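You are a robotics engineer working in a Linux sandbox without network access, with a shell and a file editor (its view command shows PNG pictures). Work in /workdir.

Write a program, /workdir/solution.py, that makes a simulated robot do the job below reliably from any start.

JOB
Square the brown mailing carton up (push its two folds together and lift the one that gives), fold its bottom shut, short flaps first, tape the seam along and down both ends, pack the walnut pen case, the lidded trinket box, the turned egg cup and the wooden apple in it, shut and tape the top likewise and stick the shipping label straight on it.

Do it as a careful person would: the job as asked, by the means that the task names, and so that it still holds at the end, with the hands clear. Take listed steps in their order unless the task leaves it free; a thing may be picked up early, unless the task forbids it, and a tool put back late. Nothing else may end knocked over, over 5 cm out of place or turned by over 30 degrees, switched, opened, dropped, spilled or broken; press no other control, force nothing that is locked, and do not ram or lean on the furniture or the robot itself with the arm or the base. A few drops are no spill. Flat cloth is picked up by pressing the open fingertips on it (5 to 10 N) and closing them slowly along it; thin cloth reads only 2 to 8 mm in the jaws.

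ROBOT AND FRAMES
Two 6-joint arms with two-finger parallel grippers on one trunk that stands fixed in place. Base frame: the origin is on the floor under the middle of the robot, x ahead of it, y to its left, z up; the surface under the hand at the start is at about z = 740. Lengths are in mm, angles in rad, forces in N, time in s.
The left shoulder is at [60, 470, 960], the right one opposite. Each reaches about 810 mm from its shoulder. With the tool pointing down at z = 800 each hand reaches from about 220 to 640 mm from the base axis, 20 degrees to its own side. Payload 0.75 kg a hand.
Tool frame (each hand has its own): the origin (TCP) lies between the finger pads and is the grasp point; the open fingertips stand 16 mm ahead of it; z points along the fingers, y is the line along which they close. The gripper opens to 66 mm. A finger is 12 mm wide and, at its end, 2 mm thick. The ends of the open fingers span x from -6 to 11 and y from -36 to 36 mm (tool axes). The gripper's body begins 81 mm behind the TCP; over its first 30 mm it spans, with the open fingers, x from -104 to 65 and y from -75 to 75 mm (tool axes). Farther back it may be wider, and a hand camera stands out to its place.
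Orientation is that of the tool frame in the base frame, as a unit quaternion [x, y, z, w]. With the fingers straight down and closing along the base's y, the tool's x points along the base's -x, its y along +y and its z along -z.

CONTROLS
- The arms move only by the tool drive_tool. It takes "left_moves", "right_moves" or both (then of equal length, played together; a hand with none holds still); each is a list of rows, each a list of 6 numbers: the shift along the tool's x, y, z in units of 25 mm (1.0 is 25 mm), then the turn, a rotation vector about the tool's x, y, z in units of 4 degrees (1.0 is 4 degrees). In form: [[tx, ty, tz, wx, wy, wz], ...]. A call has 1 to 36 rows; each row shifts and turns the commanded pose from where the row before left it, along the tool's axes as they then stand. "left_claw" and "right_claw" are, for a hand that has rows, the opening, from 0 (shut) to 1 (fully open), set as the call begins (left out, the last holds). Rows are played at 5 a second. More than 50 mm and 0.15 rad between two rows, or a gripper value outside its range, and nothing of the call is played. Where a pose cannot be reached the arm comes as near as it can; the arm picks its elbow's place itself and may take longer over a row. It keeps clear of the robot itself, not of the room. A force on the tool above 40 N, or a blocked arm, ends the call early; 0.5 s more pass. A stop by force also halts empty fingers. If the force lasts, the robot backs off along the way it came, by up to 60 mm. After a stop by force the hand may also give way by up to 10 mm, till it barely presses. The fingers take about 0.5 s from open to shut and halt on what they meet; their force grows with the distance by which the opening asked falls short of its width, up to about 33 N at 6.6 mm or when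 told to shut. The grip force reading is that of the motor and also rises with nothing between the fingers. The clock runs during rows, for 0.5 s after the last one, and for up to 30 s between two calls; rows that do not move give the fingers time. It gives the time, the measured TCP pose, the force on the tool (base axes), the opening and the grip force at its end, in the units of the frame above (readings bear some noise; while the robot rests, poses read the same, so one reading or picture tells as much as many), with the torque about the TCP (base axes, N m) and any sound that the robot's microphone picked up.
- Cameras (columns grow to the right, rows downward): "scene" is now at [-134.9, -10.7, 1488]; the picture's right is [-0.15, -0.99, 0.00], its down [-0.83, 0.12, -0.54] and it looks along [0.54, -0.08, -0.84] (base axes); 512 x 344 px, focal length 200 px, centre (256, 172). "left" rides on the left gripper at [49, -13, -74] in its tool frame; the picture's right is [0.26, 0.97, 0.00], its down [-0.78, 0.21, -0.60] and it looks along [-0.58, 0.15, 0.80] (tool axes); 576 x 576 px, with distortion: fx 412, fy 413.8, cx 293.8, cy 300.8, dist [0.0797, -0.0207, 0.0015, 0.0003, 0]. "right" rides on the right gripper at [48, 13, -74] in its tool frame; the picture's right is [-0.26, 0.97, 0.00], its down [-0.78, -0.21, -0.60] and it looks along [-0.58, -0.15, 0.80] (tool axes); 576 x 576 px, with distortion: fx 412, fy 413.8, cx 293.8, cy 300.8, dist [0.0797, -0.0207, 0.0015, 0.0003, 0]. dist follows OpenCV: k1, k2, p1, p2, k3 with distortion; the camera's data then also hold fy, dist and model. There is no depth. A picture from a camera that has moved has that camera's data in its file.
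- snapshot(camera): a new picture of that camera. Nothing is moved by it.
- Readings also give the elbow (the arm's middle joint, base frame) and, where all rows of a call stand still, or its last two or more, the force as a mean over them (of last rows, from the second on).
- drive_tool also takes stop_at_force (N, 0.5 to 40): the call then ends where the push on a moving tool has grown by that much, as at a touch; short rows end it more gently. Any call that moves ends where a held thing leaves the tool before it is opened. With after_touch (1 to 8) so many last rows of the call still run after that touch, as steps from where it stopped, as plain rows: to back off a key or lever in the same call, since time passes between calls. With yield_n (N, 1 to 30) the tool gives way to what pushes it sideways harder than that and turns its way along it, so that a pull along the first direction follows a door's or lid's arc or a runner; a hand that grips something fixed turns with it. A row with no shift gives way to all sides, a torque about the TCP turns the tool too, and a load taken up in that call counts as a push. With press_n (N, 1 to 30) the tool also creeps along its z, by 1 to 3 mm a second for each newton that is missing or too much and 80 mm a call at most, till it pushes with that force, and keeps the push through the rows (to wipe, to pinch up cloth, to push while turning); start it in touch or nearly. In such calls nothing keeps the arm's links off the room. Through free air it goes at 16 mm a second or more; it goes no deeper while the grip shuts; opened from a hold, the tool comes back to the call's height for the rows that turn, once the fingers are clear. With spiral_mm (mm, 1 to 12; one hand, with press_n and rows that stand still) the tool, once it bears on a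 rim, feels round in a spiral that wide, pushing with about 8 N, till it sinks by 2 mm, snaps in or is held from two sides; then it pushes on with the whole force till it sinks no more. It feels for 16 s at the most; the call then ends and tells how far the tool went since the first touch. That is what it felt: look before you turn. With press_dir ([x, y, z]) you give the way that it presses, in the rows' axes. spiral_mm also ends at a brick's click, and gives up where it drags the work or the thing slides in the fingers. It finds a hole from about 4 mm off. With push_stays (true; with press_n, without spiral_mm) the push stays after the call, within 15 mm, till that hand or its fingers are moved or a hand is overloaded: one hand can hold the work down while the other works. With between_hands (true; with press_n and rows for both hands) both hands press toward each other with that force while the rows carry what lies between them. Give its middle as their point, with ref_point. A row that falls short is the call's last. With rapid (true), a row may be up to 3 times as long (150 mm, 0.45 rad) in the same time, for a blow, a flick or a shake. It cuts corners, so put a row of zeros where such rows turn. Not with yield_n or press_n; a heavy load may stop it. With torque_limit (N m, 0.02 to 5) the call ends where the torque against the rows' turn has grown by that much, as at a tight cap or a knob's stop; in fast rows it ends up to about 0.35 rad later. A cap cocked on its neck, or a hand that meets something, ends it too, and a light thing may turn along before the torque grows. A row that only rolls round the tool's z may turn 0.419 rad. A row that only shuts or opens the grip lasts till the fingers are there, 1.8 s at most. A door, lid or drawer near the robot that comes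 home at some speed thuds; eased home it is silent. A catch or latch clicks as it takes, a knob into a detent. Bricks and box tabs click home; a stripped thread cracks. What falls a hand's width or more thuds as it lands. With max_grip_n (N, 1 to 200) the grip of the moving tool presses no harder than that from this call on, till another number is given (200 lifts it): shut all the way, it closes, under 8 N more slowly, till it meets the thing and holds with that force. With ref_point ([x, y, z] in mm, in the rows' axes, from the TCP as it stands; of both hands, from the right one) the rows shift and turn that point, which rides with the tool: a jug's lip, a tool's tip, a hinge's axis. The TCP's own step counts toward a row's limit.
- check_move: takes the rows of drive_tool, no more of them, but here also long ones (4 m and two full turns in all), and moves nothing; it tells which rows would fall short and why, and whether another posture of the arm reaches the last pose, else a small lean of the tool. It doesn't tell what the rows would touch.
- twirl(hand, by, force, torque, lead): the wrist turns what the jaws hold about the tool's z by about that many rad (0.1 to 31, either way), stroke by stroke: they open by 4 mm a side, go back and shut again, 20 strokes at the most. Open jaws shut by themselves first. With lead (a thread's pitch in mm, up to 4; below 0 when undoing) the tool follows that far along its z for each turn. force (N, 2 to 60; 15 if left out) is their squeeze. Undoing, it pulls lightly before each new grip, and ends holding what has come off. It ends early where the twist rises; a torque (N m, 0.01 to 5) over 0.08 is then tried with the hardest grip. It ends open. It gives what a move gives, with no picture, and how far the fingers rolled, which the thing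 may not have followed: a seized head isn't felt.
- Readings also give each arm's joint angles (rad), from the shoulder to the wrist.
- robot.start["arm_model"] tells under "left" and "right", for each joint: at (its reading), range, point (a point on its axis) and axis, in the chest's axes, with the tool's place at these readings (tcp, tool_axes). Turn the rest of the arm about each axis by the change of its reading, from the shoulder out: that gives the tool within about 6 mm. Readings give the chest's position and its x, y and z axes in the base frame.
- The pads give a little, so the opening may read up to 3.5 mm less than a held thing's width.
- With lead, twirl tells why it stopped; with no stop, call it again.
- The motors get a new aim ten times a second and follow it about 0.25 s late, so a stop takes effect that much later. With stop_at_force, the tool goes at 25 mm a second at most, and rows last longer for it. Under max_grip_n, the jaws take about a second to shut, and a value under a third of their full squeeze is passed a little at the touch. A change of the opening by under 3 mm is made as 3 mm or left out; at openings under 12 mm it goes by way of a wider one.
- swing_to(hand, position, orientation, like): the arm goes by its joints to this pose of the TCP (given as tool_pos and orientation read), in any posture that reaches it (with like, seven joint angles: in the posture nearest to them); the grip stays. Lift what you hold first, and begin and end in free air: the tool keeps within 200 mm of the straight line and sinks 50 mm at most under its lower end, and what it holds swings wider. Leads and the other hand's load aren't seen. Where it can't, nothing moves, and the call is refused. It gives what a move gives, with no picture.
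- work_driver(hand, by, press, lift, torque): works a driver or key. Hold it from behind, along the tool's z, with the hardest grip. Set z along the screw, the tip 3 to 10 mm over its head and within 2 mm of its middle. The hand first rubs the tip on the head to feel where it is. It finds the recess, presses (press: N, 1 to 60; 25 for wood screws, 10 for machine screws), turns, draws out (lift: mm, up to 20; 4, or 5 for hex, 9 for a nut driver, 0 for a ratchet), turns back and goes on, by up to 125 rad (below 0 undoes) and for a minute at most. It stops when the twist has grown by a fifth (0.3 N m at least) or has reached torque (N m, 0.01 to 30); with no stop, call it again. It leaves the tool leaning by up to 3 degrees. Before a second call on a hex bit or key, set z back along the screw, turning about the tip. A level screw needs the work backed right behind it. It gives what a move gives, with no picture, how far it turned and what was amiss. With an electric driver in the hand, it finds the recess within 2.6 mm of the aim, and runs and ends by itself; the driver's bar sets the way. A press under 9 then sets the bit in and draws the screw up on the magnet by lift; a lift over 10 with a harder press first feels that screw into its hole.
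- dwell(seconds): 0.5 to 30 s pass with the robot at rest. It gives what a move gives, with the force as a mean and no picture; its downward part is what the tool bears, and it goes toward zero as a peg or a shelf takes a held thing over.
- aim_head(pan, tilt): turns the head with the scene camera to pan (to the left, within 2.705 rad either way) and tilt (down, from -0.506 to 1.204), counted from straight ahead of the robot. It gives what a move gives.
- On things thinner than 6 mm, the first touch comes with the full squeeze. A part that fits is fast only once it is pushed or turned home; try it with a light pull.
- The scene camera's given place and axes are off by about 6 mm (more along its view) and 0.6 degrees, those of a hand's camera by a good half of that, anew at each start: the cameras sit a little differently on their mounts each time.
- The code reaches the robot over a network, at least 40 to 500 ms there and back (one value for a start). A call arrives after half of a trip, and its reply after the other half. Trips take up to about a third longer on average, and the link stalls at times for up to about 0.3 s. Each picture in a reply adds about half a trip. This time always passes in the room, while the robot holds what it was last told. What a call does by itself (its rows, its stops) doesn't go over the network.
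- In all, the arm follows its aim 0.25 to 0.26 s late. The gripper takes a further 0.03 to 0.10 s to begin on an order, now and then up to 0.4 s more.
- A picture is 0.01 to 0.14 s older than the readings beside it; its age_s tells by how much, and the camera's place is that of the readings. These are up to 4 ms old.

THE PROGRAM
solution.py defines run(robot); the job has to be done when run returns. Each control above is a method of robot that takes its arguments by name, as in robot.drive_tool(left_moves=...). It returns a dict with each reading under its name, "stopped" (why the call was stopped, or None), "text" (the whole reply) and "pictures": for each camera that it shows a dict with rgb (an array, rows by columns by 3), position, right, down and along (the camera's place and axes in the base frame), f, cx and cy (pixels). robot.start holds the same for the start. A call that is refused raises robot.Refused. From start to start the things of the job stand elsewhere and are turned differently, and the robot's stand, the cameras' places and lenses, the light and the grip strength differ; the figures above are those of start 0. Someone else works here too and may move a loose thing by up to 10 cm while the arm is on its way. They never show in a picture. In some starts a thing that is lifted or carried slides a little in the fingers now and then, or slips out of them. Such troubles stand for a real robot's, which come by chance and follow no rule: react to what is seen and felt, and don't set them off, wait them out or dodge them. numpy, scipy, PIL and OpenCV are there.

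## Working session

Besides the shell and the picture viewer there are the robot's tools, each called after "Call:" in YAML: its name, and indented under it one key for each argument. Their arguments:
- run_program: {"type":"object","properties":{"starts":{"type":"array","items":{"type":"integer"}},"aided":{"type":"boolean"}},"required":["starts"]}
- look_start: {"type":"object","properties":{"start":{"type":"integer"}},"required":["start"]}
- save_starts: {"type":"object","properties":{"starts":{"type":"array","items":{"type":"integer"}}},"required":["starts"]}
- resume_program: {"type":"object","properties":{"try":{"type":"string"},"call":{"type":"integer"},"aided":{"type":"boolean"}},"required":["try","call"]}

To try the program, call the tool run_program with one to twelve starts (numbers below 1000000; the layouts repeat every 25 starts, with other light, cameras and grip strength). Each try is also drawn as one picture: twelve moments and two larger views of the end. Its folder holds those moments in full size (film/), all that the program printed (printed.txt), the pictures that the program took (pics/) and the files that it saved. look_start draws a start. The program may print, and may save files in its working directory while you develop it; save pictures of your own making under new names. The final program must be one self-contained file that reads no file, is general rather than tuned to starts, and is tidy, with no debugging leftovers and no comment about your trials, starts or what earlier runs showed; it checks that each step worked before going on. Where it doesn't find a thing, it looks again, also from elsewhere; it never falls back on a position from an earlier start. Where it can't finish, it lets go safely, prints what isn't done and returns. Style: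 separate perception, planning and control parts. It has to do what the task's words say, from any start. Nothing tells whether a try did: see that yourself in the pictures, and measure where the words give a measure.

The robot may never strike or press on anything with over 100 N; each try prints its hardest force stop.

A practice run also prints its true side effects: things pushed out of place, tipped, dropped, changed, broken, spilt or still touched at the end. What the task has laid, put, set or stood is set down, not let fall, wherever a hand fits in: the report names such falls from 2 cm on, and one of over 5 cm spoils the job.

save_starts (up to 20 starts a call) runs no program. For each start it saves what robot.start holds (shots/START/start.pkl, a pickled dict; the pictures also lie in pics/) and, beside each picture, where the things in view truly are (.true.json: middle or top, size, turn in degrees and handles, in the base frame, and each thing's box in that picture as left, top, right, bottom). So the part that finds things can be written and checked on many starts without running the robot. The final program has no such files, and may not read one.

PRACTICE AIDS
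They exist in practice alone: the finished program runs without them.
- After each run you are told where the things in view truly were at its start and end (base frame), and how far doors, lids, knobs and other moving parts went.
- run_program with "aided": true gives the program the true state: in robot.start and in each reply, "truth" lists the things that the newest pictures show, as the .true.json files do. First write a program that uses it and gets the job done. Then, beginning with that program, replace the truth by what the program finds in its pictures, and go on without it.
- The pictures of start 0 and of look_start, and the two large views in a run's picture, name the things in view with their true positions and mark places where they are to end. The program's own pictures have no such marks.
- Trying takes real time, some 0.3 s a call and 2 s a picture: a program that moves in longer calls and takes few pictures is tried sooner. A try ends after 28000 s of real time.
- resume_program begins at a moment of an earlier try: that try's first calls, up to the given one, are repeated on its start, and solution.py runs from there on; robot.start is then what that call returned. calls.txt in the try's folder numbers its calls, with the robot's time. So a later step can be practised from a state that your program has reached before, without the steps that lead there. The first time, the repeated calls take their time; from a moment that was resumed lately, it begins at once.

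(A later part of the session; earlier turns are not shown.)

```bash
cd /workdir && cat tools/mock.py tools/mock_more.py tools/mockall.sh ex/dev.py tools/ed.py
```

```text
"""kinematic stand-in with perfect perception: mock.py [-v] layouts..  checks planning, rows and unplanned collisions"""
import sys,pickle,glob,time,traceback,os
exec(compile(''.join(open(f).read() for f in sorted(glob.glob('/workdir/src/*.py'))),'/workdir/solution.py','exec'))
np.set_printoptions(precision=1, suppress=True, linewidth=220)
V='-v' in sys.argv; L=pickle.load(open('/workdir/tmp/lay2.pkl','rb')); LAST=os.environ.get('LAST'); JIT=int(os.environ.get('JIT',0))
class Mock:
    class Refused(Exception): pass
    def __init__(s,lay):
        s.q=dict(lay['q']); s.gap={h:66. for h in HANDS}; s.A={h:Arm(h) for h in HANDS}; s.t=s.n=s.pics=0; s.start=s.rep(); s.cpu=time.process_time(); s.most=0
    def rep(s):
        r=dict(stopped=None,text='',time=s.t,heard='rip')
        for h in HANDS:
            P=s.A[h].tool(s.q[h]); r[h+'_tool_pos']=P.p; r[h+'_orientation']=Rotation.from_matrix(P.R).as_quat(); r[h+'_joint angles']=np.insert(s.q[h],2,0); r[h+'_finger_gap']=s.gap[h]; r[h+'_force']=-s.cell.body.hands[h].push if hasattr(s,'cell') else [0,0,0]
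        return r
    def drive_tool(s,**a):
        n=set(); s.n+=1
        for h in HANDS:
            if h+'_moves' not in a: continue
            assert 1<=len(a[h+'_moves'])<=36; n.add(len(a[h+'_moves'])); hand=s.cell.body.hands[h]; s.q[h]=hand.goal.copy()
            if hand.point.any() and abs(hand.push[2]+5.5)<1e-6 and s.cell.carton.pose.inverse()(hand.aim(hand.point))[0]<-112: s.q[h]=hand.arm.joints(hand.aim.shifted(-12*Z),hand.q)-hand.arm.offsets
            if h+'_claw' in a:
                s.gap[h]=a[h+'_claw']*66
                if s.gap[h]==0:
                    f=sys._getframe(1); names=[]
                    while f: names.append(f.f_code.co_name); name=f.f_locals.get('name') if f.f_code.co_name=='grip_on' else locals().get('name'); f=f.f_back
                    if 'claw' in names: s.gap[h]=THINGS[name].width-1 if 'grip_on' in names else 0 if 'take_label' in names else 3
            for r in a[h+'_moves']: assert np.linalg.norm(r[:3])<=2 and np.linalg.norm(r[3:])*4*DEG<=.15
        assert len(n)==1; s.t+=.2*n.pop()+.5
        f=sys._getframe(1); names=[]
        while f: names.append(f.f_code.co_name); f=f.f_back
        return dict(s.rep(),heard='snap') if 'cut' in names and '<genexpr>' in names else s.rep()
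    def swing_to(s,hand,position,orientation,like): s.q[hand]=np.delete(like,2); s.t+=3; s.n+=1; return s.rep()
    def aim_head(s,**k): return s.rep()
    def dwell(s,**k): return s.rep()
def where():
    f,out=sys._getframe(2),[]
    while f and len(out)<2:
        if f.f_code.co_name not in('follow','move','press','travel','go','alone','trace','<lambda>','<dictcomp>'): out.append('%s:%d'%(f.f_code.co_name,f.f_lineno))
        f=f.f_back
    return '<'.join(out)
where2=lambda:' '.join(f.name for f in traceback.extract_stack())
find_on_table=lambda v,l,s,g=None,*a:g if s<4 else None
_follow=Body.follow; SEEN=set()
def follow(b,paths,claws=None,*a,**k):
    cell=b.robot.cell; n=max(map(len,paths.values())); w=where()
    for i in range(0,n,2):
        B={h:arm_balls(h.arm,paths[h][min(i,len(paths[h])-1)] if h in paths else h.q,hand_balls((claws or {}).get(h,h.gap) or h.gap,h.carried)) for h in b.hands.values()}
        hits=[('arms',ball_gap(*B.values())+4)]
        for h in paths:
            hits+=[(h.name+' '+nm,Room(THINGS[nm].blocks_at(p)).clearance(B[h])+3) for nm,p in cell.things.items() if not(nm=='label' and 'take_label' in w+where2() or nm=='pen case' and 'rake' in w)]+[(h.name+' fixture',Room(cell.fixtures).clearance(B[h])+3),(h.name+' limit',100*(h.arm.spare(paths[h][min(i,len(paths[h])-1)])+.01))]
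        for nm,c in hits:
            if c<0 and (nm,w) not in SEEN: SEEN.add((nm,w)); print('   HIT',nm,round(c),w)
    if b.right in paths and b.right.held and b.right.held[0]=='tape gun' and 'begin' in w+'begin'*('lay_gun' in w and sys._getframe(1).f_code.co_name=='travel'):
        gz=max(abs(b.right.arm.tool(q).R[2,2]) for q in paths[b.right])
        if V or gz>.66: print('   gz %.2f'%gz,len(paths[b.right]),w)
    return _follow(b,paths,claws,*a,**k)
Body.follow=follow
def calibrate_(c):
    body=c.body; lay=body.robot.lay; flat=lay['F']
    body.follow({hand: joint_path(hand.arm, [hand.q, PARKED[name]]) for name, hand in body.hands.items()})
    if JIT:
        for h in body.hands.values(): h.arm.errors=np.clip(RNG.normal(size=12),-1.8,1.8)*ERROR_SPREAD
    c.carton,c.table=lying_carton(flat,FLAT_LEAN),lay['table']
def sight(c,name,view,anywhere=False):
    c.things.setdefault(name,c.body.robot.lay['T'][name]); return True
def track(c,*h,**k):
    c.body.robot.pics+=1+len(h)+len(c.parked()); return c.carton
Cell.calibrate,Cell.sight,Cell.track=calibrate_,sight,track
def view(e,h=None): e.body.robot.pics+=1; return 1
Cell.has_slid=lambda *a:False; Eyes.view=view; taped_share=lambda *a:1
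if os.path.exists('/workdir/tools/mock_more.py'): exec(open('/workdir/tools/mock_more.py').read())
_mv=Planner.moving
def mv(p,*a,**k):
    t=time.process_time(); r=_mv(p,*a,**k)
    if V: print('   moving',r and [(w.arm.name, round(w.room), w.detail.p[:2].round().tolist(), round(np.arccos(-w[1].R[2, 2]) / DEG)) for w in r], '%.1fs' % (time.process_time()-t))
    return r
Planner.moving=mv
_rk=Planner.raking
def rk(p,*a):
    r=_rk(p,*a)
    if 'approach' in where(): print('   rake',r and (round(r[0].room),round(np.arccos(-r[0][1].R[2,2])/DEG),round((r[0].detail[-1].yaw-r[0].detail[0].yaw)/DEG)))
    return r
Planner.raking=rk
_pw=plan_workplace
def plan_workplace(*a):
    t=time.process_time(); r=_pw(*a); print('   workplace',[(*p.p[:2].round().astype(int).tolist(),round(p.yaw/DEG)) for p in r[0]] or 'as is 0',r[2],'%.0fs'%(time.process_time()-t)); return r
for s in [int(a) for a in sys.argv[1:] if a[0]!='-'] or range(25):
    RNG=np.random.default_rng(s+100*JIT); lay=dict(L[s]); J=lambda v:on_table(*(np.array(v)+(JIT>0)*RNG.normal(size=3)*[2,2,.01]))
    lay['F']=J(lay['flat']); lay['T']={n:J(v) for n,v in lay['things'].items()}; m=Mock(lay); m.lay=lay; job=Job(m); m.cell=job.cell; SEEN.clear(); t0=time.process_time(); print('LAYOUT',s,flush=True)
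    for what,step in job.steps():
        t=time.process_time()
        try: step()
        except Failed as e:
            print('  FAILED',what,':',e,'@',' > '.join('%s:%d'%(f.name,f.lineno) for f in traceback.extract_tb(sys.exc_info()[2])[1:]),flush=True); TILES.append(picture(job.cell)); cv2.putText(TILES[-1],'%d %s'%(s,what),(2,14),0,.5,(0,0,0),1); break
        if V: print('  ',what,'calls',m.n,'t%.0f cpu %.0f'%(m.t,time.process_time()-t),flush=True)
        if what==LAST: break
    else: print('  OK calls',m.n,'pics',m.pics,'t %.0f cpu %.0f'%(m.t,time.process_time()-t0),flush=True)
if TILES:
    sys.path.append('/workdir/tools'); from mont import mont; mont(TILES[:12],'/workdir/tmp/m.png',3,1)
def why(arm,poses,gap,blocks,carried=(),q=None):
    out=[]
    for P in poses:
        q=arm.joints(P,q)
        if q is None: out.append('far'); continue
        B=arm_balls(arm,q,hand_balls(gap,carried)); d=np.array([[Room([b]).clearance(x[None]) for x in B] for b in blocks]); i,j=np.unravel_index(d.argmin(),d.shape)
        out.append('sp%.0f q5 %.1f b%d/%d %.0f low%.0f'%(200*arm.spare(q),q[4],i,j,d[i,j],(B[18:37,2]-B[18:37,3]).min()-TABLE))
    print('     ',arm.name,' | '.join(out))
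if os.environ.get('WHY'):
    _way=Planner.way
    def way(p,what,arms,options,gap,parts=(),carried=(),**k):
        options=list(options)
        try: return _way(p,what,arms,options,gap,parts,carried,**k)
        except Failed:
            if os.environ['WHY'] in what and 'ways:' not in where():
                print('   WHY',what,len(options),[tuple(b.pose.p[:2].round().astype(int).tolist()) for b in p.blocks])
                for o in options[:int(os.environ.get('N',3))]:
                    for a in arms: why(a,o[1],gap,p.blocks+list(parts),carried)
            raise
    Planner.way=way
def picture(cell,im=None,extra=()):
    S=.36
    def px(p): p=np.array(p,float)[...,:2]; return np.stack([(450-p[...,1])*S,(820-p[...,0])*S],-1).astype(np.int32)
    im=np.full((int(680*S),int(1280*S),3),255,np.uint8); cv2.polylines(im,[px(cell.table)],True,(255,150,100))
    for b in cell.carton.blocks()+cell.fixtures: cv2.polylines(im,[cv2.convexHull(px(b.corners))],True,(0,120,200))
    for n,P in cell.things.items():
        for b in THINGS[n].blocks_at(P): cv2.polylines(im,[cv2.convexHull(px(b.skin))],True,{'pen':(20,50,90),'tri':(200,0,160),'egg':(0,180,180),'app':(0,140,0),'lab':(0,0,0),'tap':(0,0,255)}[n[:3]],2)
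    for y in (470,-470): cv2.circle(im,tuple(px([60,y]).tolist()),int(600*S),(220,220,220))
    im[-1]=0; im[:,-1]=0; return im
TILES=[]
#!/bin/sh
cd /workdir; export OMP_NUM_THREADS=1 OPENBLAS_NUM_THREADS=1; tools/build.sh
python3 tools/mock.py $(seq 0 2 24) > tmp/mock_a.txt 2>&1 & python3 tools/mock.py $(seq 1 2 23) > tmp/mock_b.txt 2>&1; wait
cat tmp/mock_a.txt tmp/mock_b.txt | grep -v 'as is 0 \[\]' | tr '\n' '~' | sed 's/~LAYOUT/\nL/g; s/~ */; /g; s/workplace//g; s/trinket box/tri/g; s/egg cup/egg/g; s/pen case/pen/g' | cut -c1-${1:-260}


# ---------------------------------------------------------------- development harness
import pickle, os, sys, json, time, glob, traceback
np.set_printoptions(precision=1, suppress=True, linewidth=220)
DEV = dict(src=None, call=0, stop=None, last=None, quiet=False)
class _P(pickle.Pickler):
    def persistent_id(s, o):
        if isinstance(o, Tap): return 'TAP'
        return o.__name__ if isinstance(o, type) and globals().get(o.__name__) is o else None
class _U(pickle.Unpickler):
    def persistent_load(s, n): return globals()[n]
def dump(o, path):
    with open(path, 'wb') as f: _P(f).dump(o)
def undump(path): return _U(open(path, 'rb')).load()
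def rundir(k):
    a, _, b = str(k).partition('_'); return glob.glob('/workdir/runs/%03d_start%s' % (int(a), b or '*'))[0]
def chain(k):
    """[(folder, first own call, last call used)] from the oldest on"""
    out, upto = [], 10 ** 9
    while k is not None:
        d = rundir(k); m = json.load(open(d + '/parent.json')); out.insert(0, (d, m['call'], upto)); k, upto = m['src'], min(upto, m['call'])
    return out
def records(k):
    R = {}
    for d, a, b in chain(k):
        with open(d + '/rec.pkl', 'rb') as f:
            while True:
                try: r = pickle.load(f)
                except Exception: break
                if r[0] <= b: R[r[0]] = r[1:]
    return R
def packed(rep):
    rep = dict(rep)
    if rep.get('pictures'): rep['pictures'] = {k: dict(p, rgb=cv2.imencode('.png', np.asarray(p['rgb']), [cv2.IMWRITE_PNG_COMPRESSION, 1])[1]) for k, p in rep['pictures'].items()}
    return rep
def unpacked(rep):
    rep = dict(rep)
    if rep.get('pictures'): rep['pictures'] = {k: dict(p, rgb=cv2.imdecode(p['rgb'], 1)) for k, p in rep['pictures'].items()}
    return rep
class Ended(BaseException): pass
LOGF = None
def log(*a):
    global LOGF
    if DEV['quiet']: return
    LOGF = LOGF or open('log.txt', 'w')
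    print(TAP.n, *a, file=LOGF, flush=True)
class Tap:
    def __init__(s, robot, rec):
        s.r, s.rec, s.n, s.T, s.t, s.W = robot, rec, 0, {}, 0, Pose(); s.Refused = robot.Refused
        s.start = unpacked(rec[0][2]) if rec else robot.start; s.f = open('rec.pkl', 'wb'); s.note(s.start); s.warned = 0
        if not rec: pickle.dump((0, 'start', {}, packed(s.start)), s.f)
    def note(s, rep):
        s.t = rep.get('time', s.t)
        for t in rep.get('truth') or []: s.T[t['name'].replace('brown mailing carton', 'c').strip()] = dict(t, n=s.n)
    def __getattr__(s, k):
        if k.startswith('__'): raise AttributeError(k)
        def f(**a):
            if s.n < DEV['call']:
                s.n += 1; name, args, rep = s.rec[s.n]
                same = name == k and set(args) == set(a) and all(np.shape(a[x]) == np.shape(args[x]) and (isinstance(a[x], str) or np.allclose(a[x], args[x], atol=.02)) for x in a)
                if not same:
                    print('REPLAY DIVERGES at', s.n, name, k); raise Ended
                if isinstance(rep, str): raise s.Refused(rep)
                rep = unpacked(rep)
            else:
                if DEV['stop'] and s.n >= DEV['stop']: raise Ended
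                try: rep = getattr(s.r, k)(**a)
                except s.Refused as e:
                    s.n += DEV.get('refused_counts', 1); log('REFUSED', k, e); pickle.dump((s.n, k, a, str(e)), s.f); raise
                s.n += 1; pickle.dump((s.n, k, a, packed(rep)), s.f); s.f.flush()
            s.note(rep)
            if rep.get('stopped'): log('STOP', rep['stopped'])
            elif k != 'snapshot':
                for l in rep.get('text', '').split('\n'):
                    if l and 'joints allow' not in l and 'stops so far' not in l and not l.startswith(('time', 'left_', 'right_', 'chest', 'head pan')): log('TEXT', l[:160])
            else: log('snap', a['camera'], angles())
            return rep
        return f
def angles():
    return ' '.join('%s=%.0f' % (''.join(w[0] for w in k.split()[1:]), t['now']) for k, t in sorted(TAP.T.items()) if 'now' in t and k[:2] == 'c ' and t['n'] == TAP.n)
def where():
    f, out = sys._getframe(2), []
    while f and len(out) < 2:
        if f.f_code.co_name not in ('follow', 'move', 'press', 'w', 'travel', 'go', 'alone', '<listcomp>', '<dictcomp>', '<genexpr>', '<lambda>'): out.append('%s:%d' % (f.f_code.co_name, f.f_lineno))
        f = f.f_back
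    return '<'.join(out)
def wrap_(cls, name, after):
    old = getattr(cls, name) if cls else globals()[name]
    def w(*a, **k):
        t = time.process_time()
        try: r = old(*a, **k)
        except Failed as e:
            after(e, time.process_time() - t, *a, **k); raise
        after(r, time.process_time() - t, *a, **k); return r
    setattr(cls, name, w) if cls else globals().__setitem__(name, w)
def _follow(r, t, b, paths, *a, **k):
    log('t%.0f' % TAP.t, where(), *['| %s %s lag %s F %s push %s gap %.1f' % (h.name[0], h.pose(h.point), h.lag, np.round(h.force).astype(int), h.push, h.gap) for h in paths])
TRUE = {'tape gun': 'red tape gun', 'label': 'shipping label', 'trinket box': 'lidded trinket box', 'apple': 'wooden apple', 'pen case': 'walnut pen case', 'egg cup': 'turned egg cup'}
def _sight(r, t, c, name, view, *a, **k):
    T = TAP.T.get(TRUE[name]); P = c.things.get(name); e = ''
    if T and P and r is True:
        Q = TAP.W @ Pose(T['centre'], rz((T['yaw'] + 90 * (name == 'label')) * DEG)); s = THINGS[name].symmetry
        e = 'err %s %.1f age %d' % ((P.p - Q.p)[:2], wrap(P.yaw - Q.yaw, s) / DEG if s else 0, TAP.n - T['n'])
    log('SIGHT', name, view.hand, r, P and P.p[:2], P and round(P.yaw / DEG), e, '%.1fs' % t)
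def carton_error(c):
    mine = np.array([b.pose.p for b in c.blocks()[::3]]); e = []
    for k in ('c', 'c right wall', 'c back wall', 'c left wall'):
        T = TAP.T.get(k)
        if T and T['n'] >= TAP.n - 3:
            d = mine - TAP.W(T['centre']); e.append(d[np.linalg.norm(d, axis=1).argmin()])
    T = TAP.T.get('c')
    return 'err %s spread %.1f yaw %.1f' % (np.mean(e, 0), np.abs(e - np.mean(e, 0)).max(), wrap(c.pose.yaw - TAP.W.yaw - T['yaw'] * DEG, np.pi) / DEG) if e and T else ''
def _track(r, t, c, *h, **k):
    if isinstance(r, Failed): return log('TRACK FAILED', where())
    log('TRACK', where(), r.pose.p, 'yaw %.1f lean %.1f' % (r.pose.yaw / DEG, r.lean / DEG), np.round(r.flaps[0] / DEG), carton_error(r), '%.1fs' % t)
def _cal(r, t, c):
    if isinstance(r, Failed): return
    T = TAP.T.get('c')
    if T: TAP.W = c.carton.place @ on_table(*T['centre'][:2], T['yaw'] * DEG).inverse()
    log('CAL', c.carton.place.p, c.carton.pose.yaw / DEG, 'W', TAP.W([400, -150, 740]) - [400, -150, 740], TAP.W.yaw / DEG, c.eyes.head_error.p, c.table.tolist(), '%.1fs' % t)
    for h in c.body.hands.values(): log('CAL', h.name, h.arm.errors[:6] / DEG, h.arm.errors[6:9])
wrap_(Body, 'follow', _follow); wrap_(Cell, 'sight', _sight); wrap_(Cell, 'track', _track); wrap_(Cell, 'calibrate', _cal)
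wrap_(None, 'calibrate', lambda r, t, *a: log('CALMISS', np.round(r[1], 1).tolist()))
wrap_(None, 'plan_workplace', lambda r, t, *a: log('WORKPLACE', r if isinstance(r, Failed) else ([(p.p[:2], round(p.yaw / DEG)) for p in r[0]], r[2]), '%.1fs' % t))
wrap_(Planner, 'way', lambda r, t, p, what, *a, **k: where().count('ways:') or not what or log('WAY', what, r if isinstance(r, Failed) else 'room %.0f cost %.0f %s' % (r.room, r.cost, r.arm.name)))
wrap_(Planner, 'moving', lambda r, t, *a, **k: log('MOVING', r and [(w.arm.name, round(w.room), w.detail.p[:2], round(np.arccos(-w[1].R[2, 2]) / DEG)) for w in r], '%.1fs' % t))
wrap_(None, 'is_gone', lambda r, t, *a: log('GONE', r))
wrap_(None, 'smooth_label', lambda r, t, c: log('LABEL', r, c.label and (c.carton.pose.inverse() @ c.label).p, c.label and (c.label.yaw - c.carton.pose.yaw) / DEG))
wrap_(None, 'fit_held', lambda r, t, v, l, tool, held, *a: log('HELD', r and (r.p - held.p, turn_vector(r.R @ held.R.T) / DEG), '%.1fs' % t))
_print = print
def print(*a, **k):
    _print(*a, **k)
    if 'file' not in k and 'TAP' in globals():
        log('PRINT', *a)
        if sys.exc_info()[0]: log('  at', ' > '.join('%s:%d' % (f.name, f.lineno) for f in traceback.extract_tb(sys.exc_info()[2]) if f.name != 'w'))
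def run(robot):
    global TAP, JOB
    rec = records(DEV['src']) if DEV['src'] else None
    json.dump(dict(src=DEV['src'], call=DEV['call']), open('parent.json', 'w'))
    TAP = Tap(robot, rec); first = 0
    cks = sorted((int(f.split('_')[-1][:-4]), f) for d, a, b in (chain(DEV['src']) if rec else []) for f in glob.glob(d + '/ck_*.pkl') if a <= int(f.split('_')[-1][:-4]) <= min(b, DEV.get('frm', DEV['call'])))
    if cks:
        TAP.n = cks[-1][0]; what, JOB, TAP.T, TAP.W, TAP.t = undump(cks[-1][1]); first = [w for w, _ in JOB.steps()].index(what)
        new = Job(TAP)
        for get in (lambda j: j, lambda j: j.cell, lambda j: j.cell.body, lambda j: j.cell.left, lambda j: j.cell.right, lambda j: j.cell.eyes):
            for k, v in vars(get(new)).items(): vars(get(JOB)).setdefault(k, v)
    else: JOB = Job(TAP)
    steps = JOB.steps()
    try:
        for i in range(first, len(steps)):
            what, step = steps[i]
            if TAP.n >= DEV['call']: dump((what, JOB, TAP.T, TAP.W, TAP.t), 'ck_%02d_%04d.pkl' % (i, TAP.n))
            log('STEP', i, what, 't%.0f' % TAP.t)
            if not JOB.do(what, step):
                print('Not done from', what, 'call', TAP.n); return
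            if what == DEV['last']: break
    except Ended: pass
    print('ended at call', TAP.n)
_recover = Job.recover
def recover(job, *a):
    DEV['tries'] = DEV.get('tries', 0) - 1
    print('failed at call', TAP.n)
    if DEV['tries'] < 0: raise Ended
    return _recover(job, *a)
Job.recover = recover
def sub(f,a,b,n=1):
    import glob
    f=glob.glob('/workdir/src/%s*'%f)[0] if f[0].isdigit() else f
    s=open(f).read(); assert s.count(a)>=1,('missing',f,a); assert n==0 or s.count(a)==n,(f,a,s.count(a)); open(f,'w').write(s.replace(a,b))
```

```bash
cd /workdir && cat src/34_finding.py; sed -n 1,60p src/40_paths.py
```

```text
# ======================================================================================
# Perception: finding things
# ======================================================================================

WORK_AREA = np.array([[120.0, -850.0], [760.0, 520.0]])


def placed_looks(looks, pose):
    return {colour: [pose(points) for points in solids] for colour, solids in looks.items()}


def mean_under(image, mask):
    """The image's mean under the mask, for each place of that."""
    return cv2.matchTemplate(image, np.float32(mask / max(mask.sum(), 1)), cv2.TM_CCORR)


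def search(view, looks, guess, yaws, area, avoid, least_seen=0.6):
    """Yields, best first, the poses at which looks match the picture, and how well (up to 1). They
    differ from guess by a shift within area and a turn about the vertical by one of yaws. What
    is hidden doesn't count against a pose, as long as the share least_seen is in view."""
    points = guess(np.concatenate(sum(looks.values(), [])))
    z, extent = points[:, 2].mean(), np.linalg.norm(points - guess.p, axis=1).max()
    cell = np.clip(extent / 30, 2.0, 5.0)
    half = int((1.5 * extent + 20) / cell)
    low, high = np.array(area[0]) - half * cell, np.array(area[1]) + half * cell
    blocked, seen = view.from_above(avoid, z, low, high, cell)
    seen = np.float32(seen & (blocked == 0))
    layers = {colour: seen * view.from_above(np.clip(2 * view.likeness(colour), -1, 1), z, low, high, cell)[0]
              for colour in looks}
    rim, matches = np.ones((2 * int(9 / cell) + 1,) * 2, np.uint8), []
    for yaw in yaws:
        match = 0
        for colour, solids in placed_looks(looks, Pose(guess.p, rz(yaw) @ guess.R)).items():
            rays = [points - view.pose.p for points in solids]
            shadows = [view.pose.p + ray * (z - view.pose.p[2]) / np.minimum(ray[:, 2:], -1) for ray in rays]
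            inside = filled((2 * half + 1,) * 2, [(s - guess.p)[:, 1::-1] / cell + half for s in shadows])
            around = cv2.dilate(inside, rim, iterations=2) - cv2.dilate(inside, np.ones((3, 3)))
            within, without = (mean_under(layers[colour], mask)
                               / np.maximum(mean_under(seen, mask), least_seen) ** 0.7 for mask in (inside, around))
            match += np.minimum((within - without) / 2, np.minimum(within, -without) + 0.25) / len(looks)
        matches.append(match)
    best, turns = np.max(matches, axis=0), np.argmax(matches, axis=0)
    while best.max() > -1:
        peak = np.unravel_index(best.argmax(), best.shape)
        yield Pose([*(area[0] + cell * np.array(peak)), guess.p[2]], rz(yaws[turns[peak]]) @ guess.R), best[peak]
        cv2.circle(best, (int(peak[1]), int(peak[0])), int(extent / cell), -1.0, -1)


def fit_outlines(views, model, start, spread, slack, others=()):
    """Fits the numbers x, of which model(x) gives looks, to the views. slack (mm) is how far
    the first guess may be off; others are solids whose neighbourhood is left out. Returns x,
    its uncertainty, and the share of the expected outline that was found in place."""
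    start, avoid = np.r_[start, 0.0], [view.covered(others) for view in views]
    images, x = [{colour: view.likeness(colour) for colour in model(start[:-1])} for view in views], start
    for reach in (slack, slack / 2, slack / 4, 0):
        looks, outlines = model(x[:-1]), []
        middle = np.concatenate(sum(looks.values(), [])).mean(axis=0)
        for view, image, mask in zip(views, images, avoid):
            pixels = reach * view.focal[0] / np.linalg.norm(middle - view.pose.p) + (4 if view.hand else 2)
            noise = max(pixels / 4, 1.5 if view.hand else 0.5)
            outlines += [(Outline(view, solids, mask).snap(image[colour], pixels), colour, noise)
                         for colour, solids in looks.items()]

        def misses(x):    # the last number is how much the head's blur shrinks an outline
            looks = model(x[:-1])
            return np.concatenate([(o.misses(looks[colour]) - x[-1] * (o.view.hand is None)) / noise
                                   for o, colour, noise in outlines])

        x, error = robust_fit(misses, x, [*spread, 1.0], 1.0, start, rounds=3)
    expected = sum(outline.expected for outline, _, _ in outlines)
    return x[:-1], error[:-1], np.sum(np.abs(misses(x)) < 2) / max(expected, 8)


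def near(pose, distance):
    return pose.p[:2] + [[-distance], [distance]]


def find_on_table(view, looks, symmetry, guess=None, others=(), facing=0.0):
    """The pose of something that stands on the table, or None. It is sought near guess, if
    that is given, else all over the table, turned by at most a right angle from facing."""

    def fitted(pose):
        x, error, found = fit_outlines([view], lambda x: placed_looks(looks, on_table(*x)), [*pose.p[:2], pose.yaw],
                                       [15, 15, 0.15 if symmetry else 1e-6], 8, others)
        return (on_table(*x), found) if found > 0.3 and max(error[:2]) < 5 else (pose, 0.0)

    step, avoid, finds = 6 * DEG * bool(symmetry), view.covered(others), [(0.0, None)]
    if guess is None:
        guess, area, steps, least_seen = on_table(450, -150, facing), WORK_AREA, np.arange(-15, 15), 0.8
    else:
        unmoved, found = fitted(guess)
        if found > 0.6:
            return unmoved
        area, steps, least_seen = near(guess, 130), np.arange(-8, 9), 0.4
    for rough, match in itertools.islice(search(view, looks, guess, np.unique(steps * step), area, avoid, least_seen), 6):
        if match > 0.2:
            pose, match = next(search(view, looks, rough, np.unique(np.arange(-2, 3) * step / 2), near(rough, 20),
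                                      avoid, least_seen), (rough, 0))
            pose, found = fitted(pose)
            finds.append((match + found / 2, pose))
    merit, pose = max(finds, key=lambda find: find[0])
    return pose if merit > (1.05 if area is WORK_AREA else 0.8) else None


def is_gone(view, looks):
    """Whether the view shows little of a thing's first colour where its looks should be."""
    colour, solids = next(iter(looks.items()))
    inside = cv2.erode(view.covered(solids), np.ones((9, 9))) > view.hidden
    return inside.sum() > 300 and np.mean(view.likeness(colour)[inside] > 0) < 0.3


def fit_held(views, looks, tool, held, others=()):
    """The pose on the tool of a thing that may have slid or turned between the fingers, or None."""

    def changed(x):
        return held.turned(x[2] * Y, FINGERTIP * Z).shifted([x[0], 0, x[1]])

    fits = [fit_outlines(views, lambda x: placed_looks(looks, tool @ changed(x)), [0, slid, turned * DEG],
                         [6, 12, 0.25], 6, others) for slid in (0, 12) for turned in range(-72, 33, 8)]
    x, error, found = max(fits, key=lambda fit: fit[2])
    return changed(x) if found > 0.42 and max(error[:2]) < 3 else None


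def fit_carton(views, carton, others=(), loose=(), slack=16.0):
    """The carton as the views show it, near the given one, or None. Of its flaps, the loose
    ones may stand at other angles, and so may its walls as long as neither end is shut."""

    def changed(x):
        flaps = carton.flaps.copy()
        flaps[0, list(loose)] = x[4:]
        return Carton(Pose([*x[:2], carton.pose.p[2]], rz(x[2]) @ carton.pose.R), x[3], flaps).resting()

    start = np.r_[carton.pose.p[:2], 0, carton.lean, carton.flaps[0, list(loose)]]
    shears = carton.lean > 2 * FLAT_LEAN and carton.flaps[:, 0].max() < 80 * DEG
    spread = [slack, slack, 0.15, 0.008 * slack if shears else 1e-6] + [0.3] * len(loose)

    def fit(start):
        return fit_outlines(views, lambda x: {"card": list(changed(x).boxes())}, start, spread, slack, others)

    best = fit(start)
    for k in range(4, len(start)):
        other = max((fit(np.r_[best[0][:k], angle * DEG, best[0][k + 1:]]) for angle in range(44, -89, -22)),
                    key=lambda each: each[2])
        best = other if other[2] > best[2] + 0.025 else best
    x, error, found = best
    return changed(x) if found > 0.55 and max(error[:2]) < 4 else None


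def find_carton(view, shapes, others=()):
    """The carton, shaped and resting like one of the given ones but up to a hand's length from it."""
    best, top = None, 0.4
    for carton in shapes:
        pose, match = next(search(view, {"card": list(carton.placed(Pose()).boxes())}, carton.pose,
                                  np.arange(-8, 9) * 5 * DEG, near(carton.pose, 150), view.covered(others)), (None, 0))
        if match > top:
            best, top = carton.placed(pose), match
    return best


def find_table(view):
    """The corners (x, y) of the blue table top."""
    low, cell = np.array([100.0, -1000.0]), 8.0
    layer, seen = view.from_above(view.likeness("table"), TABLE, low, [900, 700], cell)
    blue = cv2.morphologyEx(((layer > 0) & seen).astype(np.uint8), cv2.MORPH_OPEN, np.ones((3, 3)))
    count, labels, stats, _ = cv2.connectedComponentsWithStats(blue)
    large = [k for k in range(1, count) if stats[k, cv2.CC_STAT_AREA] > 0.15 * stats[1:, cv2.CC_STAT_AREA].max()]
    if not large:
        raise Failed("the table isn't to be seen")
    return cv2.boxPoints(cv2.minAreaRect((low + cell * np.argwhere(np.isin(labels, large))).astype(np.float32)))


def taped_share(view, carton, points):
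    """The share of those points on the carton's seam that the view shows to be more orange or
    more shiny than the card on both sides. Points that it doesn't show are taken on trust."""
    pixels = view.project(carton.pose(np.array(points)[:, None] + np.outer([-9, 9, -46, 46], Y)))
    seen = np.all(view.holds(pixels) & (view.sample(view.hidden, pixels) == 0), axis=1)
    warmth, brightness = (view.sample(image, pixels) for image in (view.warmth, view.brightness))
    shine = np.maximum(brightness[:, :2] / brightness[:, 2:].mean(axis=1, keepdims=True) - 1, 0)
    return np.mean(((warmth[:, :2] + 0.3 * shine).min(axis=1) > warmth[:, 2:].mean(axis=1) + 0.025) | ~seen)
# ======================================================================================
# Planning: paths
# ======================================================================================

ROW_TIME = 0.2


def straight_paths(ways, speed, least=1, spin=None):
    """Joint paths, one step a row, for {key: (arm, joints now, poses from the present one on)}.
    All ways have equally many poses and pass them together."""
    paths = {key: [q] for key, (_, q, _) in ways.items()}
    legs = len(next(iter(ways.values()))[2]) - 1
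    step, spin = speed * ROW_TIME, spin or min(speed / 1000, 0.12)
    lengths = [max(max(np.array(way[k].apart(way[k + 1])) / [step, spin]) for _, _, way in ways.values())
               for k in range(legs)]
    lengths = np.maximum(lengths, least / legs)
    marks = np.r_[0, np.cumsum(lengths) + 1e-6 * np.arange(1, legs + 1)]
    for mark in np.linspace(0, marks[-1], int(np.ceil(marks[-1])) + 1)[1:]:
        k = min(np.searchsorted(marks, mark) - 1, legs - 1)
        for key, (arm, _, way) in ways.items():
            pose = way[k].toward(way[k + 1], (mark - marks[k]) / (marks[k + 1] - marks[k]))
            q = arm.joints(pose, paths[key][-1])
            if q is None or arm.spare(q) < -0.04 or np.max(np.abs(q - paths[key][-1])) > 0.9:
                raise Failed(f"the {arm.name} arm can't pass {np.round(pose.p)}")
            paths[key].append(q)
    return {key: path[1:] for key, path in paths.items()}


def joint_path(arm, corners, speed=170.0):
    """A path through sets of joint angles, one step a row, easing in and out."""
    fine = np.concatenate([np.linspace(a, b, 24, endpoint=False) for a, b in zip(corners, corners[1:])]
                          + [corners[-1:]])
    poses = [arm.tool(q) for q in fine]
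    steps = [max(*(np.array(a.apart(b)) / [speed * ROW_TIME, min(speed / 1400, 0.125)]), change / 0.14)
             for a, b, change in zip(poses, poses[1:], np.abs(np.diff(fine, axis=0)).max(axis=1))]
    marks = np.r_[0, np.cumsum(np.add(steps, 1e-6))]
    count = int(np.ceil(marks[-1])) + 2
    pace = np.cumsum(np.minimum(1, np.minimum(np.arange(count) + 1, count - np.arange(count)) / 2.5))
    return list(np.column_stack([np.interp(pace / pace[-1] * marks[-1], marks, joint)
                                 for joint in fine.T]))


def looking(arm, eye, target, up, above):
    """The tool pose that puts the hand's camera at eye, with target that angle above the
    picture's middle, where the fingers hide less."""
    pose = Pose(eye, axes(target - eye, np.cross(target - eye, up))) @ arm.mount.inverse()
    return pose.turned(-above * pose.R[:, 1], eye)


def faces(way, points):
    """Whether the hand's camera has a good part of the points in view at the start of a way."""
    local = (way[0] @ way.arm.mount).inverse()(points)
    return np.mean(np.abs(local[:, :2]).max(axis=1) < 0.66 * local[:, 2]) > 0.2


def calibration_postures(arm, middle, count=8):
    """Postures that show the flat carton from many sides and tell most about the arm's errors."""
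    rng, probe = np.random.default_rng(0), Arm(arm.name)
    marks = middle + np.array([[x, y, 0] for x in (-110, 110) for y in (-150, 150)])
    options = []
```

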